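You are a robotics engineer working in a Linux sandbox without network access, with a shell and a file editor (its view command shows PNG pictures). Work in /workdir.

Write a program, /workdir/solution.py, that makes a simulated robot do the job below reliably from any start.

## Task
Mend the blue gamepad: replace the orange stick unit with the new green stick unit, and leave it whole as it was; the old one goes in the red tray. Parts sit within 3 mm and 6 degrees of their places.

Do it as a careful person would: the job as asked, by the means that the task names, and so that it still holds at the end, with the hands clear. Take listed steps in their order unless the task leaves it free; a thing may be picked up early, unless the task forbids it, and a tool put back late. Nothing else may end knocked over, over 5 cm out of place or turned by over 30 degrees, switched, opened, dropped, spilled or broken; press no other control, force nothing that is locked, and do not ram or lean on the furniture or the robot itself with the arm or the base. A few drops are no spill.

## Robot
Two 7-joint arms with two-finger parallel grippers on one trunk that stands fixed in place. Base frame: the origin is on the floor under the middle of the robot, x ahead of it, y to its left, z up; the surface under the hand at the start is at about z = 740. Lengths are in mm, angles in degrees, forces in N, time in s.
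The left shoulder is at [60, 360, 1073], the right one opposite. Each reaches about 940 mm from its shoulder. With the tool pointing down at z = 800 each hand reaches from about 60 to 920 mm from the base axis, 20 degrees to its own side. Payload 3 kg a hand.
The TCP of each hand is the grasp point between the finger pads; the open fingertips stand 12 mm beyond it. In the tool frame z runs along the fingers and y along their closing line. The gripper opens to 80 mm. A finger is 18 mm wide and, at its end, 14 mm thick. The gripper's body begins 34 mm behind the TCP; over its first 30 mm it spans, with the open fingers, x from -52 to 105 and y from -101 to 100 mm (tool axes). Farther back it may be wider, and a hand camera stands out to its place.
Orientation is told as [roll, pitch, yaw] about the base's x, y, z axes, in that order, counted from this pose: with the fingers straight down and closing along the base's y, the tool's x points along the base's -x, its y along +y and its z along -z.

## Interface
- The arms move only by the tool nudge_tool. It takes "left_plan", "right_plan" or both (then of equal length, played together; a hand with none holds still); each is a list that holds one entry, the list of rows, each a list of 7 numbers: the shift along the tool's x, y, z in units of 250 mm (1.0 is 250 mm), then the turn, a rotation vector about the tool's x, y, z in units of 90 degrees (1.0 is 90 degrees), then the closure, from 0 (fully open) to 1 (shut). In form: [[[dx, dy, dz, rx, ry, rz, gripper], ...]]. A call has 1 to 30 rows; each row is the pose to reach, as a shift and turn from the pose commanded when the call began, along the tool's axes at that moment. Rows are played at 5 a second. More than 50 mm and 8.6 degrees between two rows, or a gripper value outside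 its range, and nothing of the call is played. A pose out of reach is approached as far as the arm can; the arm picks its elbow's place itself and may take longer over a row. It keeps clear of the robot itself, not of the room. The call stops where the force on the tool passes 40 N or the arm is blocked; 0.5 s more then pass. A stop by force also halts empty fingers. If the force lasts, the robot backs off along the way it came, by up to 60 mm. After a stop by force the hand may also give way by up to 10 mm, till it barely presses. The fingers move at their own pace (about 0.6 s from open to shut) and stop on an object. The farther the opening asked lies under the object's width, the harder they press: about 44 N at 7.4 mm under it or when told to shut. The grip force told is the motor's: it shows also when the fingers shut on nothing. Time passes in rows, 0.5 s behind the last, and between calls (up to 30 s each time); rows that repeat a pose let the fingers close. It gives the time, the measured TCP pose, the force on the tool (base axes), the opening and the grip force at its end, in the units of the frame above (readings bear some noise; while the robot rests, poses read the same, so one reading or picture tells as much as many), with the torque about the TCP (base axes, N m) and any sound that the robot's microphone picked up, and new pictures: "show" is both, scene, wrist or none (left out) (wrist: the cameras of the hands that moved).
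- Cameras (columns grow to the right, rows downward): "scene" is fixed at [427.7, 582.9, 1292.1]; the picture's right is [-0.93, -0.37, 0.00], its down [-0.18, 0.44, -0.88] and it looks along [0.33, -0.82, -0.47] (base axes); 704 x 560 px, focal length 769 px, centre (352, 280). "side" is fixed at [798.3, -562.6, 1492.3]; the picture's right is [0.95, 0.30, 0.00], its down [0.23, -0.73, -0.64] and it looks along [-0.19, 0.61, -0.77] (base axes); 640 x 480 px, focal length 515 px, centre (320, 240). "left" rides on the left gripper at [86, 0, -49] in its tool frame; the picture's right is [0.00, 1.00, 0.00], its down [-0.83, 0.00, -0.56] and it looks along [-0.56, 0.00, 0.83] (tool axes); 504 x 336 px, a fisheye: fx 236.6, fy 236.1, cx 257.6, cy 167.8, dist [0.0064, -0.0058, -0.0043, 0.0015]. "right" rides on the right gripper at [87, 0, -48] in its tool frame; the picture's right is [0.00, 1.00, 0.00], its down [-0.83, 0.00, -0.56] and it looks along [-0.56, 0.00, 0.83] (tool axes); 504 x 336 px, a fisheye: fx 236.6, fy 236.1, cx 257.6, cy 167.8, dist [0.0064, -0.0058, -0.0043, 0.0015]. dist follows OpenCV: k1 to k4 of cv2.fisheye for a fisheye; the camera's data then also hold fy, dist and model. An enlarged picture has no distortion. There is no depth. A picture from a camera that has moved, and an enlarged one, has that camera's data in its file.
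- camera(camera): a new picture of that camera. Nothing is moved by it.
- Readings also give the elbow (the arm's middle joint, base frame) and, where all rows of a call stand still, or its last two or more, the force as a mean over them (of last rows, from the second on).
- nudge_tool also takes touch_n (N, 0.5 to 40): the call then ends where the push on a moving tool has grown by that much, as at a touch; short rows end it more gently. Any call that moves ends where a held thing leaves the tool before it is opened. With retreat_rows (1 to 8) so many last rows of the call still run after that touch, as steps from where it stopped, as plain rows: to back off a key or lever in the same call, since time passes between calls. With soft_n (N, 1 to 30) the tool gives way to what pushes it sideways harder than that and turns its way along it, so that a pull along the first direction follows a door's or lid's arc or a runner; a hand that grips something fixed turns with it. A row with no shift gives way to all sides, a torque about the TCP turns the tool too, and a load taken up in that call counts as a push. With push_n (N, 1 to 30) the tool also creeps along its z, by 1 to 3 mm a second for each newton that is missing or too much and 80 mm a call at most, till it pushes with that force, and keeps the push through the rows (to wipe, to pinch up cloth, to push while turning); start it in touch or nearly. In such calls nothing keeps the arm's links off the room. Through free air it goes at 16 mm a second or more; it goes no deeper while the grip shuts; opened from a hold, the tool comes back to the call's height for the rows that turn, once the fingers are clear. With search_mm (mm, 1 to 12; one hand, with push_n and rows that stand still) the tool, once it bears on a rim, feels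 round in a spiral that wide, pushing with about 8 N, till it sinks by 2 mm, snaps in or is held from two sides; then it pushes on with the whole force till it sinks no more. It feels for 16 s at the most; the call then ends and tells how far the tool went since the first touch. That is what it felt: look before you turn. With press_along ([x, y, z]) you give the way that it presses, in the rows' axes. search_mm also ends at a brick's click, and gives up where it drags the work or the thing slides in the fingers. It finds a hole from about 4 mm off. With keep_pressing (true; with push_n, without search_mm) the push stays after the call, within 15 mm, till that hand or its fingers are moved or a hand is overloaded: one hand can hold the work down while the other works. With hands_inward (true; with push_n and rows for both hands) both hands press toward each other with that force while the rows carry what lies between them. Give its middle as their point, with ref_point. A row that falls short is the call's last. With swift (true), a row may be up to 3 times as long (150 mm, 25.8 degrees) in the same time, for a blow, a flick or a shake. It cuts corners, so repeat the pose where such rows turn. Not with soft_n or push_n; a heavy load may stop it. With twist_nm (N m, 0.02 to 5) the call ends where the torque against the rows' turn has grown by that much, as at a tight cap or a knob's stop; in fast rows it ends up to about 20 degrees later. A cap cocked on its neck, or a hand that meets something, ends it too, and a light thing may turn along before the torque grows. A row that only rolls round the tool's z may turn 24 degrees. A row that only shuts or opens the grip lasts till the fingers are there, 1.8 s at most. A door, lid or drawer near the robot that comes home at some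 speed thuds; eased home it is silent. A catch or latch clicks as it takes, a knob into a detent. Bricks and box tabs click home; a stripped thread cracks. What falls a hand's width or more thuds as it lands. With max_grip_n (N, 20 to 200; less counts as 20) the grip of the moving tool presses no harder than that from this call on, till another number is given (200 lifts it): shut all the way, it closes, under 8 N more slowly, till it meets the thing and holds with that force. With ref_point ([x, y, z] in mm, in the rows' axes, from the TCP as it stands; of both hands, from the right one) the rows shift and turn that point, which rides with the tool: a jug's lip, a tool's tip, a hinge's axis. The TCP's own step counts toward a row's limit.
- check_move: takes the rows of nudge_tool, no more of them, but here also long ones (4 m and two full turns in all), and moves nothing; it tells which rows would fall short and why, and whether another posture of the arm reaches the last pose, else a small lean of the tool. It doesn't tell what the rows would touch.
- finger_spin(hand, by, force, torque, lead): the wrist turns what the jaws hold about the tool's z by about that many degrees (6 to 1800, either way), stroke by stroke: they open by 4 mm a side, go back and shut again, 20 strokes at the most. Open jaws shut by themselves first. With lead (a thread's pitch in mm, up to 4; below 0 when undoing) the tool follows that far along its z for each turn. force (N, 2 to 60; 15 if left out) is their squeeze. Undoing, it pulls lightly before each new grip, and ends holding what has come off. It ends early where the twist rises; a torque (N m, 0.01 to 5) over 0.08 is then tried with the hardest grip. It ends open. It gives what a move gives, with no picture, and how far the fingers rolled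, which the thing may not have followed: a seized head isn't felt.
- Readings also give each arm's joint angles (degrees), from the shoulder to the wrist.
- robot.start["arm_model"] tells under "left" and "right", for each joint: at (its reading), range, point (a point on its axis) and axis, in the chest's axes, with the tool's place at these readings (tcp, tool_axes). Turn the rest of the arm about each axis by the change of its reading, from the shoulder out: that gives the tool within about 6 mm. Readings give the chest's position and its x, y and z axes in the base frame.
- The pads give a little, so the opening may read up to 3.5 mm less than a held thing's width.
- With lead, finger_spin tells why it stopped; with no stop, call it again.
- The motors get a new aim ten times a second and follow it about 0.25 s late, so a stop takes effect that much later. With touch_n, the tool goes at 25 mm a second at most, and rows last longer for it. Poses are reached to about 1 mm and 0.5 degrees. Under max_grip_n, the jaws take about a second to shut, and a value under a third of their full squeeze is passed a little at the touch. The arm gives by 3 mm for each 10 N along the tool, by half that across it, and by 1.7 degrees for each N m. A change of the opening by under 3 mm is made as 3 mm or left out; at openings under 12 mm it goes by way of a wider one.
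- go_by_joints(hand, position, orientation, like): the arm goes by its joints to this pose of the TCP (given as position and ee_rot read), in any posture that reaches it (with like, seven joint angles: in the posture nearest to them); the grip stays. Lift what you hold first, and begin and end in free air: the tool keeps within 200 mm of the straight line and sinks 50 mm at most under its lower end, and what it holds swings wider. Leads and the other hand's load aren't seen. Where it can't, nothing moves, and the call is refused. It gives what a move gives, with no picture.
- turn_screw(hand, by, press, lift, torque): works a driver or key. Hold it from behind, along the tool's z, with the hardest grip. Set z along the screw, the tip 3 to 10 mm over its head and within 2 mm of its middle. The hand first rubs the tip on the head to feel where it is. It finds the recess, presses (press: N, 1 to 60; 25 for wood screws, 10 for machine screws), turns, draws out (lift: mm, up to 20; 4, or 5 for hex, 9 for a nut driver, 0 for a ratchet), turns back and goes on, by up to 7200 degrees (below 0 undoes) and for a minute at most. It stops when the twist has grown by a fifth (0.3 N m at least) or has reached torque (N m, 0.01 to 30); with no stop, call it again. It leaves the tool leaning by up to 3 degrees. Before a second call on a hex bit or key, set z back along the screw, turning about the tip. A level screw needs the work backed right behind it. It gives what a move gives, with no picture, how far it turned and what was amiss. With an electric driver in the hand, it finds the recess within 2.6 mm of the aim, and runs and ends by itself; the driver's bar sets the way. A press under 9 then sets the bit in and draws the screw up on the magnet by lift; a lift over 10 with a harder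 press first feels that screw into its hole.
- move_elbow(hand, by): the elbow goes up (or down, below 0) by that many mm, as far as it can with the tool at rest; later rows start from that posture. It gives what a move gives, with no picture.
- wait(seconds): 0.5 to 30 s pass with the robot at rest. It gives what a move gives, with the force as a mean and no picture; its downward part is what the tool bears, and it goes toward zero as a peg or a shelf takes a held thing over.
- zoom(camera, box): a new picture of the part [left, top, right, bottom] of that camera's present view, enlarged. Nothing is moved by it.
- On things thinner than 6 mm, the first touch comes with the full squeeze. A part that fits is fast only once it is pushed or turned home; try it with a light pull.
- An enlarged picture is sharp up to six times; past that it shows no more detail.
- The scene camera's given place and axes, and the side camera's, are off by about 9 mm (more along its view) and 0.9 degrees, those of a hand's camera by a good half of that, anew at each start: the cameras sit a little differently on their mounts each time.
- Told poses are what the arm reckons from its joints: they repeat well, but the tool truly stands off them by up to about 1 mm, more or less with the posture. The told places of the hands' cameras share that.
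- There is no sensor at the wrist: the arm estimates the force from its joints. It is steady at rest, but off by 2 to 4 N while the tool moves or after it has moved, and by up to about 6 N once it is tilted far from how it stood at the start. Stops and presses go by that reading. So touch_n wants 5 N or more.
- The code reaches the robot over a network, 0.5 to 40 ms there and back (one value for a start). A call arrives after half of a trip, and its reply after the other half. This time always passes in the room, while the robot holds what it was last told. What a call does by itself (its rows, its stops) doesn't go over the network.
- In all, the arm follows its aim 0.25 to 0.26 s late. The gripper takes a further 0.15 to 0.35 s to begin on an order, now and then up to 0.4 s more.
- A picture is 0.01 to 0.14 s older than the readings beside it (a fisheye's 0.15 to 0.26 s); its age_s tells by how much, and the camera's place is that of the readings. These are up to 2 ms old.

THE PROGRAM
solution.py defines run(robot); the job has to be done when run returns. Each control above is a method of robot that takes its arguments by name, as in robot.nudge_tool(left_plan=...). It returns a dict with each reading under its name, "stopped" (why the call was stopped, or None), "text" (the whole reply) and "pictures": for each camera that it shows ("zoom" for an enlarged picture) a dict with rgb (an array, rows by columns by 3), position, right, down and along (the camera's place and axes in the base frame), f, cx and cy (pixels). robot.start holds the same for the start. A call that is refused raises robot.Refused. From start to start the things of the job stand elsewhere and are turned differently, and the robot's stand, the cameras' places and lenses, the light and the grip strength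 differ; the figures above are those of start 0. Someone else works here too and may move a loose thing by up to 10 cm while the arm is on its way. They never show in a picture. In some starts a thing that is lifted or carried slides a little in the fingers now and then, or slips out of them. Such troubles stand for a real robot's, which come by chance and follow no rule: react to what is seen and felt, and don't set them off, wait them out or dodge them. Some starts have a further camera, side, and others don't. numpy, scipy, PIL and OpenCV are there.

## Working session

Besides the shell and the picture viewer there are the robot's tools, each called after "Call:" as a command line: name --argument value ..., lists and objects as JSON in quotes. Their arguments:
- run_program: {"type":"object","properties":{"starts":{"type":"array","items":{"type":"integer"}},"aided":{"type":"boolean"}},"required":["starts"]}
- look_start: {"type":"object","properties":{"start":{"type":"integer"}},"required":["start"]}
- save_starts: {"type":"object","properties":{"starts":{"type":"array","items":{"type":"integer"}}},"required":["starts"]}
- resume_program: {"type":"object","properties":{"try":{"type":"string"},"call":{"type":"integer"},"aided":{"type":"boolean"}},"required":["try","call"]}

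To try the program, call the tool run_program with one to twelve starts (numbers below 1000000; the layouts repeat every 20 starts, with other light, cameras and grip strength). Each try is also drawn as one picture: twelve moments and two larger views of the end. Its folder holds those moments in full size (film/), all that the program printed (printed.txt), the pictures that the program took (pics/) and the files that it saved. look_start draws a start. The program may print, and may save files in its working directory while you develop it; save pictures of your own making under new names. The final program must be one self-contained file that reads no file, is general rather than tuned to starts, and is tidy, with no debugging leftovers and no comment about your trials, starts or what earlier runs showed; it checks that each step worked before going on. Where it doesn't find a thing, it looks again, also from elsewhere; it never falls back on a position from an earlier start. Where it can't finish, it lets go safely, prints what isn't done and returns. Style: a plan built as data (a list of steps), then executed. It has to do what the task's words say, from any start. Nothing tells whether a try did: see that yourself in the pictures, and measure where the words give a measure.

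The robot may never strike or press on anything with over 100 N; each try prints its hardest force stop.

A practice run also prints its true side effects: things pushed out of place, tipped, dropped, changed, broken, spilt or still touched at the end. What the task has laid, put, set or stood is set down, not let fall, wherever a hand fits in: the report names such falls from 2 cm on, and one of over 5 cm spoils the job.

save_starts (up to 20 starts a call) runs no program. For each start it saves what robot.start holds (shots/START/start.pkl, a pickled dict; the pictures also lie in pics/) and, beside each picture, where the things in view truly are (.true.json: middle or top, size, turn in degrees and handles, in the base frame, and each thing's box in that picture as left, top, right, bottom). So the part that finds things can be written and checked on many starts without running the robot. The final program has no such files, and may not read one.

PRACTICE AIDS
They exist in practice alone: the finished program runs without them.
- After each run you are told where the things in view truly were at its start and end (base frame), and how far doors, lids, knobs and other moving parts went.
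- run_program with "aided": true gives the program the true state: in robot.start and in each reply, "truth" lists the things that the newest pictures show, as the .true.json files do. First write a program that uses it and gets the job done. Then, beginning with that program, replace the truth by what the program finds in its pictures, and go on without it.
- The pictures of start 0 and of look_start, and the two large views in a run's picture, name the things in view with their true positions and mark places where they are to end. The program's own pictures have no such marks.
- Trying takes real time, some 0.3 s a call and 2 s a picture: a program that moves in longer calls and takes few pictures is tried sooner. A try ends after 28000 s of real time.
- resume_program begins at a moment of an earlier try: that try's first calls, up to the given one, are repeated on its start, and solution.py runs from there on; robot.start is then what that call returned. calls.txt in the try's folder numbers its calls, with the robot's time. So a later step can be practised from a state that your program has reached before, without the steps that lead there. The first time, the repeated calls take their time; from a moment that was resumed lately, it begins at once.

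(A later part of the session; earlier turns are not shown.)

```bash
cd /workdir; for s in 16 3 8 12; do echo "## $s"; awk '/^  view/{v=$2} /@@@@@|!!!!!|^     plan/{print "v" v, $0}' runs/038_start$s/log.txt | cut -c1-190 | uniq -f1; done
```

```text
## 16
v6      plan right thumb grip right Hold(line=None, width=19, gap=36, shut=18.2, core=-3.5) tilt 0 [0. 0. 0.] 0.0s
v15      plan new unit right Hold(line=None, width=5, gap=18, shut=0, core=1) tilt 0 [0. 0. 0.] 0.0s
v19      plan right thumb grip right Hold(line=None, width=19, gap=36, shut=18.2, core=-3.5) tilt 0 [0. 0. 0.] 0.0s
v22 @@@@@ laid right thumb grip [-35. -95.   0.] black[602,-168,754]y-143t180
v26      plan right thumb grip right Hold(line=None, width=19, gap=36, shut=18.2, core=-3.5) tilt 180 [ 8.6 -0.  13.8] 0.1s
v27      plan right thumb grip right Hold(line=None, width=19, gap=36, shut=18.2, core=-3.5) tilt 179 [ 8.5  0.  13.8] 0.1s
v60      plan right thumb grip right Hold(line=None, width=19, gap=36, shut=18.2, core=-3.5) tilt 64 [ 5.4 -0.1  5.6] 0.0s
v61      plan right thumb grip right Hold(line=None, width=19, gap=36, shut=18.2, core=-3.5) tilt 64 [ 5.3 -0.   5.4] 0.0s
v64 @@@@@ result True
v64      plan new unit right Hold(line=None, width=5, gap=18, shut=0, core=1) tilt 0 [0. 0. 0.] 0.0s
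v67 @@@@@ laid new unit [-31. -11.   0.] blue[622,-50,760]y-90t0
v71      plan new unit right Hold(line=None, width=5, gap=18, shut=0, core=1) tilt 91 [ 3.1 -0.   6.9] 0.0s
v72      plan new unit right Hold(line=None, width=5, gap=18, shut=0, core=1) tilt 91 [ 3.1 -0.   6.8] 0.0s
v75 @@@@@ result True
## 3
v6      plan right thumb grip right Hold(line=None, width=19, gap=36, shut=18.2, core=-3.5) tilt 0 [0. 0. 0.] 0.0s
v18      plan new unit left Hold(line=None, width=5, gap=18, shut=0, core=1) tilt 8 [ 0.1 -0.   1. ] 0.1s
v19      plan new unit left Hold(line=None, width=5, gap=18, shut=0, core=1) tilt 8 [ 0.1 -0.   1. ] 0.0s
v22      plan right thumb grip right Hold(line=None, width=19, gap=36, shut=18.2, core=-3.5) tilt 0 [0. 0. 0.] 0.0s
v24 !!!!! the right hand did not get where it was sent
v26 @@@@@ result True
v26      plan new unit right Hold(line=None, width=5, gap=18, shut=0, core=1) tilt 0 [0. 0. 0.] 0.0s
v28 !!!!! the right hand did not get where it was sent
v30 @@@@@ result True
v30      plan right thumb grip right Hold(line=None, width=19, gap=36, shut=18.2, core=-3.5) tilt 0 [0. 0. 0.] 0.0s
v32 !!!!! the right hand did not get where it was sent
v34 @@@@@ result True
v34      plan new unit right Hold(line=None, width=5, gap=18, shut=0, core=1) tilt 0 [0. 0. 0.] 0.0s
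v37 @@@@@ laid new unit [ 47. -21.   0.] 
v42      plan new unit left Hold(line=None, width=5, gap=18, shut=0, core=1) tilt 90 [-9.5  0.   8.7] 0.0s
v43      plan new unit left Hold(line=None, width=5, gap=18, shut=0, core=1) tilt 91 [-3.5 -0.   6.7] 0.1s
v49      plan new unit right Hold(line=None, width=5, gap=18, shut=0, core=1) tilt 0 [0. 0. 0.] 0.0s
v53 @@@@@ result True
## 8
v6      plan right thumb grip right Hold(line=None, width=19, gap=36, shut=18.2, core=-3.5) tilt 0 [0. 0. 0.] 0.0s
v14      plan new unit right Hold(line=None, width=5, gap=18, shut=0, core=1) tilt 0 [0. 0. 0.] 0.0s
v18      plan right thumb grip right Hold(line=None, width=19, gap=36, shut=18.2, core=-3.5) tilt 0 [0. 0. 0.] 0.0s
v21 @@@@@ laid right thumb grip [44. -5.  0.] black[698,32,754]y9t180
v25      plan right thumb grip right Hold(line=None, width=19, gap=36, shut=18.2, core=-3.5) tilt 180 [ 5.4  0.  14.8] 0.2s
v26      plan right thumb grip right Hold(line=None, width=19, gap=36, shut=18.2, core=-3.5) tilt 180 [ 5.3 -0.  14.6] 0.2s
v26 !!!!! the right hand did not get where it was sent
v26      plan right thumb grip right Hold(line=None, width=19, gap=36, shut=18.2, core=-3.5) tilt 180 [ 5.3 -0.  14.6] 0.2s
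v27      plan right thumb grip right Hold(line=None, width=19, gap=36, shut=18.2, core=-3.5) tilt 180 [ 5.3 -0.  14.5] 0.1s
v27 !!!!! the right hand did not get where it was sent
v27      plan right thumb grip right Hold(line=None, width=19, gap=36, shut=18.2, core=-3.5) tilt 180 [ 5.3 -0.  14.5] 0.2s
v28      plan right thumb grip right Hold(line=None, width=19, gap=36, shut=18.2, core=-3.5) tilt 180 [ 5.2 -0.  14.3] 0.2s
v28 !!!!! the right hand did not get where it was sent
v28      plan right thumb grip right Hold(line=None, width=19, gap=36, shut=18.2, core=-3.5) tilt 180 [ 5.2 -0.  14.3] 0.2s
v29      plan right thumb grip right Hold(line=None, width=19, gap=36, shut=18.2, core=-3.5) tilt 179 [ 5.1  0.  14.1] 0.2s
v29 !!!!! the right hand did not get where it was sent
v29      plan right thumb grip right Hold(line=None, width=19, gap=36, shut=18.2, core=-3.5) tilt 179 [ 5.1  0.  14.1] 0.2s
v30      plan right thumb grip right Hold(line=None, width=19, gap=36, shut=18.2, core=-3.5) tilt 179 [ 5.   0.  14.1] 0.2s
v30 !!!!! the right hand did not get where it was sent
v30      plan right thumb grip right Hold(line=None, width=19, gap=36, shut=18.2, core=-3.5) tilt 179 [ 5.   0.  14.1] 0.2s
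v31 !!!!! the right hand did not get where it was sent
v31      plan right thumb grip right Hold(line=None, width=19, gap=36, shut=18.2, core=-3.5) tilt 179 [ 5.   0.  14.1] 0.2s
v32      plan right thumb grip right Hold(line=None, width=19, gap=36, shut=18.2, core=-3.5) tilt 178 [ 5.  0. 14.] 0.1s
v32 !!!!! the right hand did not get where it was sent
v32      plan right thumb grip right Hold(line=None, width=19, gap=36, shut=18.2, core=-3.5) tilt 178 [ 5.  0. 14.] 0.2s
v33      plan right thumb grip right Hold(line=None, width=19, gap=36, shut=18.2, core=-3.5) tilt 178 [ 5.   0.  13.9] 0.2s
v33 !!!!! the right hand did not get where it was sent
v33 @@@@@ result False
v33      plan new unit right Hold(line=None, width=5, gap=18, shut=0, core=1) tilt 0 [0. 0. 0.] 0.0s
v35 !!!!! the right hand did not get where it was sent
v37 @@@@@ result True
v37      plan new unit right Hold(line=None, width=5, gap=18, shut=0, core=1) tilt 0 [0. 0. 0.] 0.0s
v40 @@@@@ laid new unit [42.  7.  0.] green[697,65,755]y99t90
v46      plan new unit right Hold(line=None, width=5, gap=18, shut=0, core=1) tilt 90 [1.  0.  4.3] 0.1s
v47      plan new unit right Hold(line=None, width=5, gap=18, shut=0, core=1) tilt 90 [1.  0.  4.2] 0.1s
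v53      plan new unit right Hold(line=None, width=5, gap=18, shut=0, core=1) tilt 90 [-0.2 -0.   7.1] 0.4s
v54      plan new unit right Hold(line=None, width=5, gap=18, shut=0, core=1) tilt 90 [-0.2 -0.   7. ] 0.3s
v60      plan new unit right Hold(line=None, width=5, gap=18, shut=0, core=1) tilt 90 [-0.6  0.   8.9] 0.3s
v61      plan new unit right Hold(line=None, width=5, gap=18, shut=0, core=1) tilt 90 [-0.5  0.   8.8] 0.4s
v64     ok=accomplish(job,'bring',name,'board'); log('@@@@@ result',ok)
## 12
v6      plan right thumb grip right Hold(line=None, width=19, gap=36, shut=18.2, core=-3.5) tilt 0 [0. 0. 0.] 0.0s
v15      plan new unit right Hold(line=None, width=5, gap=18, shut=0, core=1) tilt 0 [0. 0. 0.] 0.0s
v19      plan right thumb grip right Hold(line=None, width=19, gap=36, shut=18.2, core=-3.5) tilt 0 [0. 0. 0.] 0.0s
v22 @@@@@ laid right thumb grip [47. -3.  0.] black[680,-108,755]y-155t64
v147     ok=accomplish(job,'bring',name,'board'); log('@@@@@ result',ok)
```

```bash
cd /workdir && L=runs/038_start8/log.txt; n=$(grep -n 'view 25 ' $L | cut -d: -f1); sed -n "$n,$((n+26))p" $L | cut -c1-330; echo ...; grep -n -i 'force on\|passed\|40 N' $L | cut -c1-300; grep -B3 -A3 "view 35 " $L | cut -c1-300
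```

```text
  view 25 right examine:right_thumb_grip<search
     ident 0.98/165 [697.6  32.4 753.9] y166 t180 black[698,32,754]y9t180 1.8s
     plan right thumb grip right Hold(line=None, width=19, gap=36, shut=18.2, core=-3.5) tilt 180 [ 5.4  0.  14.8] 0.2s
#115 t143 r 9 [697.6  32.3 786.4] y90p-15 err [ 0.4 -0.1  5.5] 0.7 F [-6 -4  9] E [ 362 -286 1172] o 80.0 g 1.0  
#116 t145 r 1 [698.   32.2 791.9] y90p-15 err [-2.4  1.6  0.2] 0.2 F [-10  -3   8] E [ 362 -286 1173] o 37.1 g 3.6  
  view 26 right see_part:right_thumb_grip<line_up
     fit 0.66/94 [697.8  32.3 746.1] y-37.2 t179.9  black[698,32,754]y9t180 0.1s
     plan right thumb grip right Hold(line=None, width=19, gap=36, shut=18.2, core=-3.5) tilt 180 [ 5.3 -0.  14.6] 0.2s
#120 t147 r 1 [697.8  32.3 781.6] y90p-20 err [-1.   0.2  9.1] 1.0 F [-17  -5  26] E [ 366 -300 1168] o 38.1 g 8.8  
!!!!! the right hand did not get where it was sent
PRINT Hitch: the right hand did not get where it was sent
#123 t151 r 6 [696.8  32.5 830.7] y90p-20 err [  1.6  -1.8 -14.6] 1.6 F [-3 -4 -2] E [ 361 -304 1188] o 36.2 g 0.1  
===== right thumb grip board
     plan right thumb grip right Hold(line=None, width=19, gap=36, shut=18.2, core=-3.5) tilt 180 [ 5.3 -0.  14.6] 0.2s
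#125 t152 r 1 [697.8  32.3 786.6] y90p-15 err [-0.7  0.6  5.8] 0.6 F [-5 -4  9] E [ 362 -286 1172] o 36.5 g 2.6  
  view 27 right see_part:right_thumb_grip<line_up
     fit 0.65/94 [697.9  32.1 746.2] y156.1 t179.9  black[698,33,754]y9t180 0.1s
     plan right thumb grip right Hold(line=None, width=19, gap=36, shut=18.2, core=-3.5) tilt 180 [ 5.3 -0.  14.5] 0.1s
#129 t154 r 1 [697.9  32.1 781.7] y90p-20 err [-0.1 -0.2  9.3] 0.7 F [-15  -9  27] E [ 366 -299 1169] o 37.8 g 5.1  
!!!!! the right hand did not get where it was sent
PRINT Hitch: the right hand did not get where it was sent
#132 t158 r 6 [697.8  31.9 831. ] y90p-20 err [ 2.6 -0.8 -5.1] 0.3 F [-2 -2 -3] E [ 360 -304 1189] o 36.2 g 0.0  ['stops so far: 1, the hardest at 40 N']
===== right thumb grip board
     plan right thumb grip right Hold(line=None, width=19, gap=36, shut=18.2, core=-3.5) tilt 180 [ 5.3 -0.  14.5] 0.2s
#134 t159 r 1 [697.9  32.1 786.7] y90p-15 err [0.9 0.  0.2] 0.1 F [-1 -4  1] E [ 363 -285 1170] o 35.8 g 0.1  ['stops so far: 1, the hardest at 40 N']
  view 28 right see_part:right_thumb_grip<line_up
     fit 0.66/95 [697.8  31.8 746.4] y-172.2 t179.5  black[698,33,754]y9t180 0.1s
...
125:#132 t158 r 6 [697.8  31.9 831. ] y90p-20 err [ 2.6 -0.8 -5.1] 0.3 F [-2 -2 -3] E [ 360 -304 1189] o 36.2 g 0.0  ['stops so far: 1, the hardest at 40 N']
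128:#134 t159 r 1 [697.9  32.1 786.7] y90p-15 err [0.9 0.  0.2] 0.1 F [-1 -4  1] E [ 363 -285 1170] o 35.8 g 0.1  ['stops so far: 1, the hardest at 40 N']
132:#138 t161 r 1 [697.8  31.8 781.9] y90p-20 err [ 0.6 -0.1  4.2] 0.1 F [-2 -2  7] E [ 367 -300 1167] o 35.8 g 0.0  ['stops so far: 1, the hardest at 40 N']
135:#141 t165 r 6 [698.4  31.7 826.1] y90p-20 err [-1.2  0.3 -4.8] 0.1 F [-2 -1 -3] E [ 360 -304 1190] o 36.2 g 0.1  ['stops so far: 1, the hardest at 40 N']
138:#143 t166 r 1 [697.8  31.8 786.9] y90p-15 err [-0.1 -0.2  0.1] 0.1 F [-4 -4 -2] E [ 362 -285 1171] o 36.2 g 0.2  ['stops so far: 1, the hardest at 40 N']
142:#147 t168 r 1 [697.9  31.4 782.2] y90p-20 err [0.9 0.1 3.9] 0.4 F [-4 -3  5] E [ 367 -298 1167] o 36.2 g 0.5  ['stops so far: 1, the hardest at 40 N']
145:#150 t172 r 6 [698.8  31.5 826.1] y90p-20 err [-0.9 -0.4 -4. ] 0.1 F [-2 -3 -2] E [ 360 -304 1190] o 36.2 g 0.1  ['stops so far: 1, the hardest at 40 N']
148:#152 t173 r 1 [697.9  31.4 787.2] y90p-15 err [0.1 0.4 0.4] 0.5 F [ 0 -1 -1] E [ 362 -285 1172] o 36.2 g 0.1  ['stops so far: 1, the hardest at 40 N']
152:#156 t176 r 1 [697.7  31.3 782.3] y90p-20 err [1.  0.2 3.9] 0.1 F [-4 -2  9] E [ 367 -299 1168] o 36.2 g 0.1  ['stops so far: 1, the hardest at 40 N']
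155:#159 t180 r 6 [698.7  31.5 826.2] y90p-20 err [-0.8 -0.6 -4.3] 0.1 F [-2 -3 -2] E [ 360 -304 1190] o 36.2 g 0.0  ['stops so far: 1, the hardest at 40 N']
158:#161 t180 r 1 [697.7  31.3 787.3] y90p-15 err [-0.3 -0.1  0.6] 0.1 F [-3 -2 -3] E [ 362 -285 1173] o 36.2 g 0.0  ['stops so far: 1, the hardest at 40 N']
162:#165 t183 r 1 [697.8  30.7 782.3] y90p-20 err [0.7 1.  3.9] 0.1 F [-3 -2  4] E [ 366 -299 1168] o 36.2 g 0.0  ['stops so far: 1, the hardest at 40 N']
165:#168 t187 r 6 [698.5  31.7 826.2] y90p-20 err [-0.6 -0.6 -3.6] 0.1 F [-2 -4 -4] E [ 359 -304 1191] o 36.2 g 0.0  ['stops so far: 1, the hardest at 40 N']
168:#170 t188 r 1 [697.8  30.7 787.3] y90p-15 err [ 0.   0.3 -0.6] 0.4 F [-1 -2 -2] E [ 362 -285 1171] o 36.2 g 0.0  ['stops so far: 1, the hardest at 40 N']
172:#174 t190 r 1 [697.8  31.  782.4] y90p-20 err [0.2 0.  3.6] 0.2 F [-4 -3  3] E [ 366 -299 1169] o 36.5 g 0.8  ['stops so far: 1, the hardest at 40 N']
175:#177 t194 r 6 [698.  31. 826.] y90p-20 err [-0.3  0.2 -3.6] 0.2 F [-4 -3 -3] E [ 359 -304 1192] o 36.2 g 0.0  ['stops so far: 1, the hardest at 40 N']
178:#179 t195 r 1 [697.8  31.  787.4] y90p-15 err [-0.  -0.4  0.3] 0.5 F [-3 -2 -2] E [ 362 -284 1172] o 36.2 g 0.0  ['stops so far: 1, the hardest at 40 N']
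182:#183 t197 r 1 [697.8  31.3 782.5] y90p-20 err [0.5 0.1 3.7] 0.2 F [-4 -2  3] E [ 366 -299 1168] o 36.2 g 0.7  ['stops so far: 1, the hardest at 40 N']
186:#186 t201 r 6 [698.3  31.4 826.2] y90p-20 err [-0.2  0.1 -4.2] 0.1 F [-3 -2 -5] E [ 359 -303 1191] o 36.2 g 0.1  ['stops so far: 1, the hardest at 40 N']
187:#189 t207 r 16 [ 480. -430. 1000.] y0p0 err [ 0.  -0.1  1.1] 0.3 F [-1 -1  0] E [  49 -397 1397] o 36.2 g 0.0  ['stops so far: 1, the hardest at 40 N']
189:#191 t211 r 16 [544.6  50.9 801.2] y1p0 err [0.5 0.3 0.3] 0.1 F [-2 -3 -2] E [ 253 -188 1273] o 36.2 g 0.1  ['stops so far: 1, the hardest at 40 N']
190:#192 t213 r 1 [544.7  51.  801.3] y1p0 err [0.4 0.1 0.3] 0.1 F [-2 -3 -2] E [ 253 -188 1273] o 18.2 g 0.0  ['stops so far: 1, the hardest at 40 N']
194:#196 t215 r 1 [545.2  50.8 796.3] y1p0 err [-0.1 -0.7  0.1] 0.3 F [-1 -3 -3] E [ 254 -187 1271] o 18.2 g 0.0  ['stops so far: 1, the hardest at 40 N']
195:#197 t216 r 4 [545.2  50.8 775.9] y1p0 err [ 0.1 -0.1  0.2] 0.3 F [-1 -2 -2] E [ 261 -181 1259] o 18.2 g 0.1 touch_n=8 ['stops so far: 1, the hardest at 40 N']
196:#198 t218 r 1 [545.3  50.8 776. ] y1p0 err [ 0.  -0.1  0.1] 0.3 F [-2 -3 -3] E [ 261 -182 1259] o 4.8 g 39.7 max_grip_n=45 ['stops so far: 1, the hardest at 40 N']
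197:#199 t220 r 4 [545.2  50.8 787.9] y1p0 err [0.3 0.  0.4] 0.2 F [-2 -3 -3] E [ 257 -185 1266] o 4.8 g 40.2  ['stops so far: 1, the hardest at 40 N']
201:#202 t224 r 11 [684.4  41.4 820.7] y-35p52 err [-19.5   0.2   6.6] 8.6 F [-1 -2 -3] E [ 358 -232 1039] o 4.8 g 40.0  ['right hand out of reach, approached as far as the arm can: row 9 (row 9: the arm is stretched; short by 5.0 mm and 2.0 degrees)', 'stops so far: 1, the hardest at 40 N']
203:#205 t228 r 3 [664.9  41.6 843.3] y-30p45 err [-0.4 -0.1  0.5] 0.1 F [-4 -2 -4] E [ 363 -238 1075] o 4.8 g 40.2  ['stops so far: 1, the hardest at 40 N']
205:#208 t231 r 10 [544.1  50.6 787.4] y0p-2 err [-0.3 -0.1  0.3] 0.1 F [ 0 -3 -2] E [ 250 -180 1268] o 4.8 g 39.6  ['stops so far: 1, the hardest at 40 N']
209:#212 t234 r 1 [544.   50.6 784.4] y0p-2 err [-0.  -0.1  0.2] 0.1 F [ 1 -3 -2] E [ 251 -179 1266] o 4.8 g 40.5  ['stops so far: 1, the hardest at 40 N']
210:#213 t235 r 3 [544.   50.6 773.9] y0p-2 err [-0.3  0.   2.3] 0.1 F [ 1 -2 -1] E [ 254 -176 1261] o 4.8 g 40.1 touch_n=7 ['stops so far: 1, the hardest at 40 N', 'stopped in row 4 (right hand): touch']
211:#214 t237 r 1 [543.7  50.6 776.2] y0p-2 err [0. 0. 0.] 0.0 F [ 1 -2 -1] E [ 254 -176 1261] o 17.6 g 0.1  ['stops so far: 1, the hardest at 40 N']
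212:#215 t238 r 2 [543.7  50.6 801.1] y0p-2 err [ 0.2 -0.2 -0.2] 0.0 F [ 0 -4 -1] E [ 246 -184 1275] o 17.6 g 0.0  ['stops so far: 1, the hardest at 40 N']
217:#219 t240 r 1 [544.6  50.5 801.3] y0p0 err [-0.4  0.2 -0. ] 0.2 F [ 0 -2  0] E [ 249 -185 1274] o 17.6 g 0.0  ['stops so far: 1, the hardest at 40 N']
221:#223 t242 r 1 [544.6  50.4 796.2] y0p0 err [-0.1 -0.8  0.4] 0.3 F [ 0 -2  0] E [ 251 -184 1271] o 17.6 g 0.0  ['stops so far: 1, the hardest at 40 N']
222:#224 t243 r 4 [544.6  50.4 775.8] y0p0 err [ 0.4 -0.2  0.1] 0.3 F [-1 -4 -1] E [ 258 -179 1259] o 17.6 g 0.0 touch_n=8 ['stops so far: 1, the hardest at 40 N']
223:#225 t245 r 1 [544.7  50.4 775.8] y0p0 err [ 0.3 -0.2  0.1] 0.2 F [-1 -4 -1] E [ 258 -179 1259] o 4.8 g 40.1 max_grip_n=45 ['stops so far: 1, the hardest at 40 N']
224:#226 t247 r 4 [544.6  50.4 787.8] y0p0 err [ 0.3 -0.2 -0.2] 0.3 F [-1 -2 -2] E [ 255 -182 1266] o 4.8 g 40.3  ['stops so far: 1, the hardest at 40 N']
228:#229 t251 r 14 [669.7  51.2 829.7] y79p-30 err [-0.4 -0.6  0.2] 0.3 F [-4 -2 -4] E [ 350 -308 1215] o 4.8 g 40.1  ['stops so far: 1, the hardest at 40 N']
229:#230 t253 r 4 [669.7  51.2 804.7] y79p-30 err [-0.3 -0.3  5.1] 0.2 F [-4 -1 -2] E [ 355 -306 1202] o 4.8 g 40.4 touch_n=8 ['stops so far: 1, the hardest at 40 N', 'stopped in row 5 (right hand): touch']
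230:#231 t255 r 1 [669.4  50.9 809.8] y78p-30 err [0. 0. 0.] 0.0 F [-4 -1 -2] E [ 355 -306 1202] o 17.6 g 0.1  ['stops so far: 1, the hardest at 40 N']
231:#232 t256 r 4 [669.4  50.9 859.8] y78p-30 err [ 0.  -0.1 -0.4] 0.0 F [-3 -2 -4] E [ 341 -312 1232] o 17.6 g 0.1  ['stops so far: 1, the hardest at 40 N']
235:#237 t263 r 14 [629.4  50.9 926.2] y0p0 err [-0.1 -0.1  0. ] 0.2 F [-2 -2 -3] E [ 234 -174 1277] o 17.6 g 0.1  ['stops so far: 1, the hardest at 40 N']
243:#246 t273 r 9 [689.6  63.7 808.3] y-45p-15 err [-0.1 -0.2 -0.1] 0.2 F [-2 -4 -1] E [ 260 -117 1159] o 17.6 g 0.1  ['stops so far: 1, the hardest at 40 N']
244:#247 t275 r 1 [689.6  63.6 808.3] y-45p-15 err [-0.2 -0.   0. ] 0.0 F [-2 -4 -1] E [ 260 -117 1159] o 80.0 g 0.0  ['stops so far: 1, the hardest at 40 N']
246:#250 t280 r 15 [689.6  63.7 808.3] y45p-15 err [ 0.  -0.3  0.4] 0.1 F [-2 -3 -2] E [ 302 -188 1208] o 80.0 g 0.0  ['stops so far: 1, the hardest at 40 N']
252:#256 t299 r 8 [712.   66.6 787.9] y10p0 err [ 0.1  0.1 -0.3] 0.2 F [ 0 -4 -2] E [ 319 -168 1126] o 80.0 g 0.1  ['stops so far: 1, the hardest at 40 N']
253:#257 t301 r 1 [712.   66.6 787.8] y10p0 err [-0.   0.1 -0.2] 0.1 F [ 0 -4 -2] E [ 318 -167 1126] o 17.9 g 0.0  ['stops so far: 1, the hardest at 40 N']
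257:#263 t303 r 1 [711.8  66.6 783. ] y10p0 err [-0.2  0.2  0.3] 0.2 F [-1 -2 -2] E [ 319 -167 1123] o 17.9 g 0.0  ['stops so far: 1, the hardest at 40 N']
258:#264 t305 r 4 [711.8  66.6 759.3] y10p0 err [-0.   0.3 -0.2] 0.2 F [ 0 -3 -1] E [ 322 -167 1106] o 17.9 g 0.1 touch_n=8 ['stops so far: 1, the hardest at 40 N']
259:#265 t306 r 1 [711.8  66.7 759.2] y10p0 err [-0.   0.2 -0. ] 0.1 F [ 0 -3 -1] E [ 322 -167 1106] o 4.5 g 40.3 max_grip_n=45 ['stops so far: 1, the hardest at 40 N']
260:#266 t308 r 5 [711.8  66.6 771.3] y10p0 err [-0.2  0.3 -0.3] 0.2 F [ 1 -3 -2] E [ 320 -167 1114] o 4.5 g 39.9  ['stops so far: 1, the hardest at 40 N']
264:#271 t312 r 12 [555.   50.4 784.9] y0p-32 err [-0.   0.2 -0. ] 0.4 F [-1 -3 -2] E [ 153  -89 1230] o 4.5 g 39.9  ['stops so far: 1, the hardest at 40 N']
268:#275 t315 r 1 [554.9  50.5 781.9] y0p-32 err [ 0.2  0.1 -0.6] 0.2 F [-2 -3 -2] E [ 156  -89 1228] o 4.5 g 40.1  ['stops so far: 1, the hardest at 40 N']
269:#276 t316 r 3 [554.9  50.5 771.4] y0p-32 err [0.  0.1 1.3] 0.2 F [-1 -4  4] E [ 159  -87 1222] o 4.5 g 39.6 touch_n=7 ['stops so far: 1, the hardest at 40 N']
270:#277 t318 r 1 [554.9  50.5 772.1] y0p-32 err [-0.1  0.1 -0.4] 0.1 F [-1 -4  1] E [ 159  -87 1222] o 18.2 g 0.4  ['stops so far: 1, the hardest at 40 N']
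271:#278 t319 r 2 [554.9  50.6 795.2] y0p-32 err [ 0.2 -0.7 -1.2] 0.1 F [-1 -3 -3] E [ 153  -94 1237] o 18.2 g 0.1  ['stops so far: 1, the hardest at 40 N']
272:#279 t321 r 1 [554.9  50.4 794.6] y0p-32 err [ 0.2 -0.5 -0.6] 0.1 F [-1 -3 -3] E [ 153  -93 1237] o 0.0 g 27.5  ['stops so far: 1, the hardest at 40 N']
273:#282 t326 r 7 [516.1  50.4 926.2] y0p0 err [-0.2  0.3  0.6] 0.3 F [-1 -2 -2] E [ 229 -263 1335] o 0.0 g 27.7  ['stops so far: 1, the hardest at 40 N']
277:#287 t331 r 9 [550.9  50.9 799.3] y-45p-15 err [0.3 0.  0.3] 0.3 F [ 0 -4 -1] E [ 258 -188 1268] o 0.0 g 27.8  ['stops so far: 1, the hardest at 40 N']
278:#288 t333 r 1 [551.   50.9 799.4] y-45p-15 err [ 0.2 -0.1  0.3] 0.2 F [ 0 -4 -1] E [ 258 -188 1268] o 80.0 g 0.0  ['stops so far: 1, the hardest at 40 N']
280:#291 t338 r 15 [550.9  50.9 799.3] y45p-15 err [-0.2  0.5 -0.1] 0.3 F [-1 -4 -3] E [ 307 -269 1266] o 80.0 g 0.2  ['stops so far: 1, the hardest at 40 N']
284:#295 t344 r 9 [566.4  51.  788. ] y0p10 err [ 0.1 -0.1 -0.9] 0.0 F [-1 -3 -2] E [ 326 -250 1228] o 80.0 g 0.1  ['stops so far: 1, the hardest at 40 N']
285:#296 t346 r 1 [566.4  51.  787.7] y0p10 err [-0.6 -0.3 -0.1] 0.0 F [ 0 -3 -2] E [ 325 -250 1228] o 18.2 g 0.1  ['stops so far: 1, the hardest at 40 N']
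289:#300 t349 r 1 [566.1  50.9 783.2] y0p10 err [-0.2 -0.1 -0.1] 0.0 F [-1 -4 -2] E [ 326 -249 1226] o 18.2 g 0.1  ['stops so far: 1, the hardest at 40 N']
290:#301 t350 r 4 [566.1  50.9 762.1] y0p10 err [-0.2  0.6  0.1] 0.0 F [-2 -3 -2] E [ 331 -245 1213] o 18.2 g 0.1 touch_n=8 ['stops so far: 1, the hardest at 40 N']
291:#302 t352 r 1 [566.1  51.1 762.2] y0p10 err [-0.2  0.4  0. ] 0.1 F [-2 -2 -2] E [ 331 -245 1213] o 4.5 g 40.0 max_grip_n=45 ['stops so far: 1, the hardest at 40 N']
292:#303 t353 r 4 [566.1  50.9 774.1] y0p10 err [-0.  -0.1 -0.1] 0.0 F [-2 -4 -2] E [ 328 -247 1221] o 4.5 g 40.1  ['stops so far: 1, the hardest at 40 N']
296:#308 t357 r 8 [551.3  50.5 789.2] y0p-32 err [0.2 0.  0.4] 0.3 F [-2 -2  0] E [ 235 -166 1269] o 4.5 g 40.3  ['stops so far: 1, the hardest at 40 N']
300:#312 t359 r 1 [551.   50.5 786.3] y0p-32 err [-0.6 -0.7  0. ] 0.4 F [-2 -2 -2] E [ 235 -165 1268] o 4.5 g 39.7  ['stops so far: 1, the hardest at 40 N']
301:#313 t361 r 3 [551.   50.5 775.8] y0p-32 err [0.1 0.4 0.7] 0.2 F [ 0 -3 -2] E [ 237 -159 1260] o 4.5 g 40.0 touch_n=7 ['stops so far: 1, the hardest at 40 N']
302:#314 t362 r 1 [551.   50.7 776. ] y0p-32 err [ 0.2  0.1 -0.5] 0.2 F [-1 -3 -2] E [ 237 -159 1260] o 18.2 g 0.1  ['stops so far: 1, the hardest at 40 N']
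303:#315 t363 r 2 [551.1  50.7 797.4] y-0p-32 err [-0.1 -0.5 -0.2] 0.1 F [-1 -2 -3] E [ 232 -169 1275] o 18.2 g 0.1  ['stops so far: 1, the hardest at 40 N']
304:#316 t365 r 1 [551.   50.5 797.4] y-0p-32 err [-0.  -0.2 -0.2] 0.1 F [-1 -2 -3] E [ 232 -169 1275] o 0.0 g 27.7  ['stops so far: 1, the hardest at 40 N']
305:#318 t368 r 7 [515.1  50.5 926.2] y0p0 err [-0.2  0.4 -0.1] 0.0 F [ 0 -2 -2] E [ 225 -259 1336] o 0.0 g 27.8  ['stops so far: 1, the hardest at 40 N']
309:#323 t373 r 9 [553.4  51.  798.8] y-45p-15 err [0.1 0.4 0.5] 0.3 F [ 1 -4 -2] E [ 255 -184 1267] o 0.0 g 27.8  ['stops so far: 1, the hardest at 40 N']
310:#324 t376 r 1 [553.4  51.1 798.9] y-45p-15 err [0.1 0.3 0.4] 0.2 F [ 1 -4 -2] E [ 255 -184 1267] o 79.7 g 0.0  ['stops so far: 1, the hardest at 40 N']
312:#327 t380 r 15 [553.4  51.  798.8] y45p-15 err [-0.2 -0.3 -0.5] 0.2 F [-4  0 -1] E [ 306 -266 1266] o 79.7 g 0.1  ['stops so far: 1, the hardest at 40 N']
316:#331 t387 r 9 [568.6  50.8 787.8] y0p10 err [ 0.2  0.2 -0.2] 0.2 F [-2 -3 -3] E [ 322 -243 1229] o 79.7 g 0.1  ['stops so far: 1, the hardest at 40 N']
317:#332 t389 r 1 [568.6  50.8 787.8] y0p10 err [0.3 0.1 0. ] 0.2 F [-2 -3 -3] E [ 322 -243 1229] o 18.2 g 0.0  ['stops so far: 1, the hardest at 40 N']
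321:#336 t391 r 1 [568.6  50.8 783.1] y0p10 err [-0.2  0.3 -0.1] 0.2 F [ 0 -2 -2] E [ 323 -243 1227] o 18.2 g 0.1  ['stops so far: 1, the hardest at 40 N']
322:#337 t393 r 4 [568.6  50.8 763.9] y0p10 err [-0.3 -0.  -0.3] 0.3 F [ 0 -4 -2] E [ 328 -239 1216] o 18.2 g 0.1 touch_n=8 ['stops so far: 1, the hardest at 40 N']
323:#338 t394 r 1 [568.5  50.8 763.8] y0p10 err [-0.2 -0.  -0.2] 0.4 F [ 0 -5 -1] E [ 328 -239 1216] o 4.5 g 39.9 max_grip_n=45 ['stops so far: 1, the hardest at 40 N']
324:#339 t396 r 5 [568.6  50.8 775.9] y0p10 err [-0.2 -0.   0.4] 0.1 F [ 0 -2 -2] E [ 325 -241 1222] o 4.5 g 40.0  ['stops so far: 1, the hardest at 40 N']
328:#344 t400 r 8 [550.5  50.5 790.9] y0p-32 err [-0.2  0.2  0.2] 0.1 F [ 1 -2 -3] E [ 227 -159 1269] o 4.5 g 40.2  ['stops so far: 1, the hardest at 40 N']
332:#348 t402 r 1 [550.   50.6 787.9] y0p-32 err [ 0.6 -0.1  0.4] 0.1 F [-2 -3 -2] E [ 227 -158 1267] o 4.5 g 39.7  ['stops so far: 1, the hardest at 40 N']
333:#349 t404 r 3 [550.   50.6 777.4] y0p-32 err [ 0.7 -0.2  0.9] 0.1 F [-1 -4  0] E [ 229 -153 1260] o 4.5 g 40.3 touch_n=7 ['stops so far: 1, the hardest at 40 N', 'stopped in row 4 (right hand): touch']
334:#350 t405 r 1 [550.7  50.4 778.3] y0p-32 err [ 0.  -0.1  0. ] 0.0 F [-1 -4 -1] E [ 229 -153 1260] o 18.2 g 0.0  ['stops so far: 1, the hardest at 40 N']
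335:#351 t406 r 2 [550.7  50.4 797.9] y0p-32 err [-0.1 -0.5 -0.7] 0.0 F [ 0 -5  0] E [ 226 -163 1274] o 18.2 g 0.0  ['stops so far: 1, the hardest at 40 N']
336:#352 t408 r 1 [550.7  50.2 797.7] y0p-32 err [-0.1 -0.3 -0.5] 0.0 F [-1 -5  0] E [ 226 -163 1274] o 0.0 g 28.4  ['stops so far: 1, the hardest at 40 N']
337:#354 t411 r 7 [514.8  50.6 926.2] y0p0 err [-0.4  0.5  0.1] 0.2 F [ 0 -3 -2] E [ 222 -256 1337] o 0.0 g 27.7  ['stops so far: 1, the hardest at 40 N']
#197 t216 r 4 [545.2  50.8 775.9] y1p0 err [ 0.1 -0.1  0.2] 0.3 F [-1 -2 -2] E [ 261 -181 1259] o 18.2 g 0.1 touch_n=8 ['stops so far: 1, the hardest at 40 N']
#198 t218 r 1 [545.3  50.8 776. ] y1p0 err [ 0.  -0.1  0.1] 0.3 F [-2 -3 -3] E [ 261 -182 1259] o 4.8 g 39.7 max_grip_n=45 ['stops so far: 1, the hardest at 40 N']
#199 t220 r 4 [545.2  50.8 787.9] y1p0 err [0.3 0.  0.4] 0.2 F [-2 -3 -3] E [ 257 -185 1266] o 4.8 g 40.2  ['stops so far: 1, the hardest at 40 N']
  view 35 right see_load:new_unit<take
     fit 1.00/75 [545.6  50.8 788.3] y0.6 t1.9 held [-0.1 -0.  -0.2][0. 2. 0.] green[545,51,774]y91t0 0.1s
     fit 1.00/75 [545.5  50.8 788.4] y0.7 t1.8 held [ 0.   0.  -0.3][-0.  2.  0.] green[545,51,774]y91t0 0.1s
#202 t224 r 11 [684.4  41.4 820.7] y-35p52 err [-19.5   0.2   6.6] 8.6 F [-1 -2 -3] E [ 358 -232 1039] o 4.8 g 40.0  ['right hand out of reach, approached as far as the arm can: row 9 (row 9: the arm is stretched; short by 5.0 mm and 2.0 degrees)', 'stops so far: 1, the hardest at 40 N']
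```

```bash
cd /workdir && L=runs/038_start12/log.txt; n=$(grep -n 'view 22 ' $L | cut -d: -f1); sed -n "$n,$((n+110))p" $L | grep -v 'candidates' | cut -c1-130; echo; L=runs/038_start16/log.txt; n=$(grep -n 'view 27 ' $L | cut -d: -f1); sed -n "$n,$((n+95))p" $L | grep -v 'candidates' | cut -c1-130
```

```text
  view 22 right 
@@@@@ laid right thumb grip [47. -3.  0.] black[680,-108,755]y-155t64
===== right thumb grip board
#104 t133 r 5 [ 635.3 -102.1  926.1] y0p0 err [ 0.3  0.1 -0.3] 0.4 F [ 0 -1 -2] E [ 251 -291 1329] o 35.9 g 0.0  
  view 23 right lookouts<search
     ident 1.00/63 [623.1 -82.1 796.6] y31 t167 black[626,-83,787]y-91t0 orange[626,-83,772]y-91t0 0.8s
     ident 0.58/91 [ 637.9 -134.4  792.6] y115 t98  0.8s
     ident 0.57/79 [ 640.8 -137.5  779.6] y2 t12  0.7s
     ident 0.71/95 [640.9 -47.6 779.8] y-169 t54  0.9s
     ident 0.77/96 [640.  -48.2 781.8] y-163 t52  0.6s
     ident 0.71/99 [ 546.2 -102.3  767.9] y86 t65 green[544,-99,761]y90t0 1.1s
     ident 0.46/98 [ 655.7 -266.6  777.1] y-0 t1  1.0s
     ident 0.42/109 [695.9 161.6 758. ] y149 t89  0.7s
     ident 0.62/76 [ 699.  -366.   756.7] y-151 t92  0.9s
     ident 0.77/77 [ 678.3 -106.6  755.2] y-26 t65 black[680,-108,755]y-155t64 0.6s
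     ident 0.46/70 [677.5 -97.8 755.6] y-1 t2 black[680,-108,755]y-155t64 0.7s
     ident 0.49/65 [ 653.  -140.4  779.4] y105 t164  0.9s
     ident 0.00/18 [672.  -53.7 752.6] y164 t55  0.9s
     ident 0.41/86 [ 648.1 -153.4  777.9] y4 t33  0.8s
     ident 0.00/37 [ 608.8 -130.7  758.7] y150 t103 green[625,-118,772]y-91t0 0.6s
     ident 0.00/42 [603.7 -66.  755.2] y-164 t178  0.9s
     ident 0.80/89 [638.4 -46.1 780.6] y-114 t59  0.9s
     ident 0.52/97 [ 641.  -164.8  780.1] y-1 t4  0.8s
     ident 0.48/44 [646.6 -16.4 754.8] y-0 t2  0.6s
     ident 0.00/41 [ 585.2 -149.2  754.3] y-124 t56  0.7s
     ident 0.00/37 [585.7 -47.3 754.7] y-10 t179  0.7s
     ident 0.33/54 [ 596.2 -188.5  754.2] y0 t1  1.0s
     ident 0.38/95 [591.  -29.  782.4] y-142 t91  0.9s
     ident 0.47/70 [ 571.3 -149.6  755.2] y-3 t11  0.8s
     ident 0.00/53 [572.7 -40.4 754.5] y-83 t178  0.8s
#157 t183 r 9 [638.4 -46.1 819.7] y-45p-15 err [-0.3  0.2  0.6] 0.2 F [ 2 -3  0] E [ 272 -211 1272] o 35.9 g 0.0  
#158 t185 r 1 [638.3 -46.1 819.9] y-45p-15 err [-0.2  0.2  0.4] 0.2 F [ 2 -3  0] E [ 272 -211 1272] o 79.9 g 0.1  
  view 49 right examine:right_thumb_grip<search
#161 t190 r 15 [638.4 -46.1 819.7] y45p-15 err [ 0.2 -0.2  0.6] 0.1 F [ 3 -1  2] E [ 315 -312 1271] o 79.9 g 0.0  
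  view 50 right examine:right_thumb_grip<search
     ident 0.56/107 [641.5 -45.6 776.7] y124 t177  1.7s
     ident 0.59/110 [641.4 -45.6 776.7] y118 t177  1.5s
     ident 0.58/109 [641.1 -44.5 776.4] y-5 t173  2.6s
#164 t201 r 19 [640.  -48.2 820.9] y-80p-15 err [-0.1  0.5 -0.1] 0.2 F [ 1 -2 -1] E [ 269 -186 1255] o 79.9 g 0.0  
  view 51 right examine:right_thumb_grip<search
#167 t206 r 15 [640.  -48.2 820.9] y10p-15 err [ 0.6 -0.1  0.1] 0.1 F [ 0 -1 -1] E [ 289 -256 1282] o 79.9 g 0.1  
  view 52 right examine:right_thumb_grip<search
     ident 0.51/162 [619.9 -54.4 793.1] y66 t97  1.6s
     ident 0.46/170 [624.8 -58.2 793.5] y8 t21  1.4s
     ident 0.50/153 [605.6 -57.6 800.8] y113 t147  4.5s
#171 t217 r 7 [ 595.3 -102.1  996.1] y0p0 err [ 0.1  0.3 -0.3] 0.3 F [ 2 -3 -1] E [ 200 -308 1364] o 79.9 g 0.1  
  view 53 right lookouts<search
     ident 0.64/73 [ 679.3 -105.6  757.7] y-141 t94 black[680,-108,755]y-155t64 1.0s
     ident 1.00/62 [623.5 -81.6 796.5] y22 t172 black[626,-83,787]y-91t0 orange[626,-83,772]y-91t0 0.8s
     ident 0.46/92 [ 620.6 -121.   791. ] y52 t94 green[625,-118,772]y-91t0 1.0s
     ident 0.49/71 [ 643.  -141.1  779.2] y144 t177  0.8s
     ident 0.66/80 [640.6 -47.1 778.9] y-135 t173  1.0s
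     ident 0.75/89 [637.3 -46.  782.2] y-97 t63  0.8s
     ident 0.40/97 [ 653.7 -284.8  776.7] y-79 t171  0.6s
     ident 0.52/102 [ 673.8 -328.7  795.3] y-147 t92  0.9s
     ident 0.00/98 [692.8 168.2 755. ] y-167 t180  0.7s
     ident 0.70/69 [ 675.6 -105.5  755.8] y-20 t83 black[680,-108,755]y-155t64 1.0s
     ident 0.47/75 [ 680.5 -101.9  755.2] y3 t173 black[680,-108,755]y-155t64 0.9s
     ident 0.00/10 [ 668.2 -146.2  753.4] y0 t1  0.9s
     ident 0.00/14 [669.  -52.5 753.4] y-1 t3  0.9s
     ident 0.37/68 [ 634.2 -154.   778.6] y-145 t174  0.6s
     ident 0.00/40 [ 603.5 -130.5  754.7] y69 t179  0.5s
     ident 0.00/37 [604.4 -65.9 755. ] y147 t179  0.9s
     ident 0.71/92 [636.2 -47.8 780.5] y0 t6  1.0s
     ident 0.00/24 [ 639.8 -174.8  754.6] y-37 t179  0.8s
     ident 0.00/25 [647.7 -23.1 755.4] y-143 t66  0.6s

  view 27 right see_part:right_thumb_grip<line_up
     fit 0.80/96 [ 601.1 -168.9  746.2] y157.2 t179.3  black[602,-168,754]y-143t180 0.1s
     plan right thumb grip right Hold(line=None, width=19, gap=36, shut=18.2, core=-3.5) tilt 179 [ 8.5  0.  13.8] 0.1s
#122 t153 r 5 [ 601.1 -169.   781.7] y75p-32 err [-0.6 -0.   0.1] 0.2 F [ 1  1 -2] E [ 317 -499 1218] o 36.0 g 0.1  
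#123 t155 r 4 [ 601.1 -169.   762.4] y75p-32 err [ 0.3 -0.2  0. ] 0.2 F [0 0 0] E [ 326 -495 1206] o 36.0 g 0.0 touch_n=8 
#124 t156 r 1 [ 601.2 -169.   762.4] y75p-32 err [ 0.2 -0.2  0.1] 0.2 F [ 0  0 -1] E [ 326 -495 1206] o 18.8 g 3.0 max_grip_n=45 
#125 t158 r 4 [ 601.1 -169.   774.4] y75p-32 err [ 0.3  0.6 -0.8] 0.2 F [ 0  1 -2] E [ 321 -497 1213] o 18.8 g 2.3  
  view 28 right see_load:right_thumb_grip<take
     fit 0.65/86 [ 601.3 -166.9  757.8] y161.9 t177.4 held [ 7.2  0.5 14.1][  99. -119.  -26.] black[602,-168,766]y-143t180 0.1s
     fit 0.30/99 [ 602.1 -165.5  753. ] y141.1 t178.5 held [ 8.4  0.1 19.1][  97. -117.  -29.] black[602,-168,766]y-143t180 0.1s
#130 t163 r 15 [ 561.7 -256.   773.8] y105p52 err [ 0.3 -0.2  0.1] 0.3 F [2 3 1] E [ 303 -287 1279] o 18.8 g 2.5  
  view 29 right see_load:right_thumb_grip<put
     fit 0.71/86 [ 565.5 -271.3  770.5] y-175.4 t98.6 held [ 7.   0.5 14.2][  99. -120.  -26.] black[564,-264,772]y-157t96 0.0s
     fit 0.29/97 [ 567.6 -278.9  764.7] y-175.4 t96.3 held [ 7.2  0.4 24. ][  98. -118.  -28.] black[564,-264,772]y-157t96 0.0s
#134 t165 r 1 [ 561.8 -256.1  770.8] y105p52 err [ 0.2 -0.1 -0.1] 0.3 F [2 2 0] E [ 304 -286 1277] o 18.8 g 2.9  
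#135 t166 r 3 [ 561.8 -256.1  760.3] y105p52 err [0.2 0.1 0.4] 0.3 F [2 2 0] E [ 309 -285 1271] o 18.8 g 2.7 touch_n=7 
#136 t168 r 1 [ 561.8 -256.1  760.4] y105p52 err [0.3 0.2 0.3] 0.2 F [2 2 0] E [ 309 -285 1271] o 35.6 g 0.0  
#137 t170 r 3 [ 561.9 -256.   793.9] y105p52 err [-0.5  0.   0.1] 0.1 F [1 2 0] E [ 291 -290 1292] o 35.6 g 0.0  
#138 t172 r 1 [ 561.8 -256.   794. ] y105p52 err [-0.3  0.   0. ] 0.0 F [1 2 0] E [ 292 -290 1292] o 18.8 g 0.0  
#140 t177 r 18 [ 525.3 -271.2  926.4] y0p0 err [ 0.1 -0.4 -0.6] 0.2 F [1 0 1] E [ 146 -345 1388] o 18.8 g 0.0  
  view 30 right lookouts<search
     ident 0.69/90 [ 552.5 -262.4  763.5] y34 t105 black[559,-259,755]y174t64 0.7s
     ident 0.66/87 [ 582.5 -310.3  793.5] y-157 t73  0.9s
     ident 0.37/95 [ 537.6 -334.9  759.5] y89 t105  0.7s
     ident 0.43/92 [ 642.  -301.6  791.3] y95 t76  0.9s
     ident 0.41/95 [ 626.4 -133.6  778.4] y0 t8  0.8s
     ident 0.44/105 [538.7 -61.4 759.6] y-48 t59 green[546,-49,761]y-90t0 0.8s
     ident 0.47/55 [627.  -94.4 777.9] y66 t175  0.6s
     ident 0.33/92 [801.  -87.3 753.6] y-19 t91  0.6s
     ident 0.74/78 [616.4 -45.7 798.9] y-1 t169 black[626,-32,787]y-90t0 1.0s
     ident 0.34/79 [694.2 206.1 755.1] y154 t88  0.6s
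     ident 0.68/73 [ 575.9 -130.5  756. ] y2 t99  0.6s
     ident 0.00/41 [ 635.1 -126.1  756.4] y-0 t6  0.8s
     ident 0.00/58 [ 577.3 -124.9  755.7] y17 t168  0.8s
     ident 0.00/39 [ 642.4 -122.4  752.9] y0 t13  0.9s
     ident 0.39/70 [597.  -77.  758.3] y16 t66  0.7s
     ident 0.33/69 [ 649.9 -113.2  778.5] y105 t176  0.8s
     ident 0.00/35 [611.8 -63.8 756.2] y-78 t63 green[626,-67,772]y-90t0 blue[622,-50,760]y-90t0 0.8s
     ident 0.50/36 [673.3 -68.5 755.7] y126 t72  1.0s
     ident 0.00/39 [612.1 -42.8 755.4] y1 t11 stick[629,-50,771]y-90t0 blue[622,-50,760]y-90t0 0.5s
     ident 0.00/48 [576.8   8.2 756.9] y81 t158  0.8s
     ident 0.56/39 [672.1 -32.  756.4] y-138 t87  0.6s
     ident 0.00/26 [576.6  14.5 755.4] y-1 t6  0.8s
     ident 0.09/43 [684.8   3.9 754.9] y78 t64  1.0s
     ident 0.00/21 [580.8  25.3 750.7] y-2 t3  0.9s
     ident 0.68/75 [618.7 -43.3 796.8] y101 t174 black[626,-32,787]y-90t0 1.0s
     ident 0.25/68 [625.6  -4.1 782.4] y172 t92  0.8s
#195 t229 r 9 [616.4 -45.7 838. ] y-45p-15 err [-0.2  0.2  0.2] 0.3 F [0 2 0] E [ 276 -249 1291] o 18.8 g 0.0  
#196 t231 r 1 [616.3 -45.7 838.1] y-45p-15 err [-0.5 -0.2  0.2] 0.3 F [0 0 0] E [ 275 -250 1292] o 79.9 g 0.0  
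  view 57 right examine:right_thumb_grip<search
#199 t236 r 15 [616.4 -45.7 838. ] y45p-15 err [ 0.5  0.3 -0.3] 0.1 F [1 2 0] E [ 311 -342 1281] o 79.9 g 0.2  
  view 58 right examine:right_thumb_grip<search
     ident 0.00/82 [628.  -35.2 786.4] y-74 t174 black[626,-32,787]y-90t0 stick[629,-50,771]y-90t0 2.3s
#202 t244 r 19 [ 552.5 -262.4  802.6] y-80p-15 err [-0.2  0.1  0.3] 0.1 F [0 0 1] E [ 249 -302 1333] o 79.9 g 0.1  
  view 59 right examine:right_thumb_grip<search
#205 t249 r 15 [ 552.5 -262.4  802.6] y10p-15 err [ 0.1 -0.1  0.1] 0.2 F [ 0  2 -2] E [ 260 -362 1331] o 79.9 g 0.0  
  view 60 right examine:right_thumb_grip<search
     ident 0.90/184 [ 559.  -259.1  754.8] y-84 t64 black[559,-259,755]y174t64 1.2s
     plan right thumb grip right Hold(line=None, width=19, gap=36, shut=18.2, core=-3.5) tilt 64 [ 5.4 -0.1  5.6] 0.0s
#209 t255 r 14 [ 559.4 -263.1  791.4] y95p-15 err [-0.   0.  -0.1] 0.2 F [ 1  1 -1] E [ 269 -528 1260] o 79.9 g 0.1  
#210 t257 r 1 [ 559.4 -263.1  791.4] y95p-15 err [-0.   0.  -0.1] 0.2 F [ 1  1 -1] E [ 269 -528 1260] o 36.3 g 0.0  
  view 61 right see_part:right_thumb_grip<line_up
     fit 0.93/82 [ 559.8 -266.4  758.6] y-84.3 t63.9  black[559,-259,755]y174t64 0.1s
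     plan right thumb grip right Hold(line=None, width=19, gap=36, shut=18.2, core=-3.5) tilt 64 [ 5.3 -0.   5.4] 0.0s
#214 t259 r 1 [ 559.5 -263.3  786.6] y95p-20 err [0.8 0.4 0.3] 0.2 F [ 1  1 -1] E [ 267 -548 1242] o 36.3 g 0.1  
#215 t260 r 4 [ 559.5 -263.3  765.4] y95p-20 err [-0.3  0.2 -0. ] 0.2 F [ 0  1 -1] E [ 277 -546 1230] o 36.3 g 0.0 touch_n=8 
#216 t262 r 1 [ 559.4 -263.2  765.4] y95p-20 err [-0.2  0.1  0.1] 0.1 F [ 0  1 -1] E [ 277 -546 1230] o 17.5 g 4.7 max_grip_n=45 [
#217 t263 r 4 [ 559.5 -263.3  777.4] y95p-20 err [-0.3 -0.   0.4] 0.2 F [1 2 0] E [ 271 -547 1238] o 17.5 g 5.2  
  view 62 right see_load:right_thumb_grip<take
     fit 0.69/51 [ 559.5 -266.4  770.9] y-84.6 t64.6 held [ 5.3 -0.   5.4][-68.  -0. 166.] black[559,-259,767]y173t64 0.1s
```

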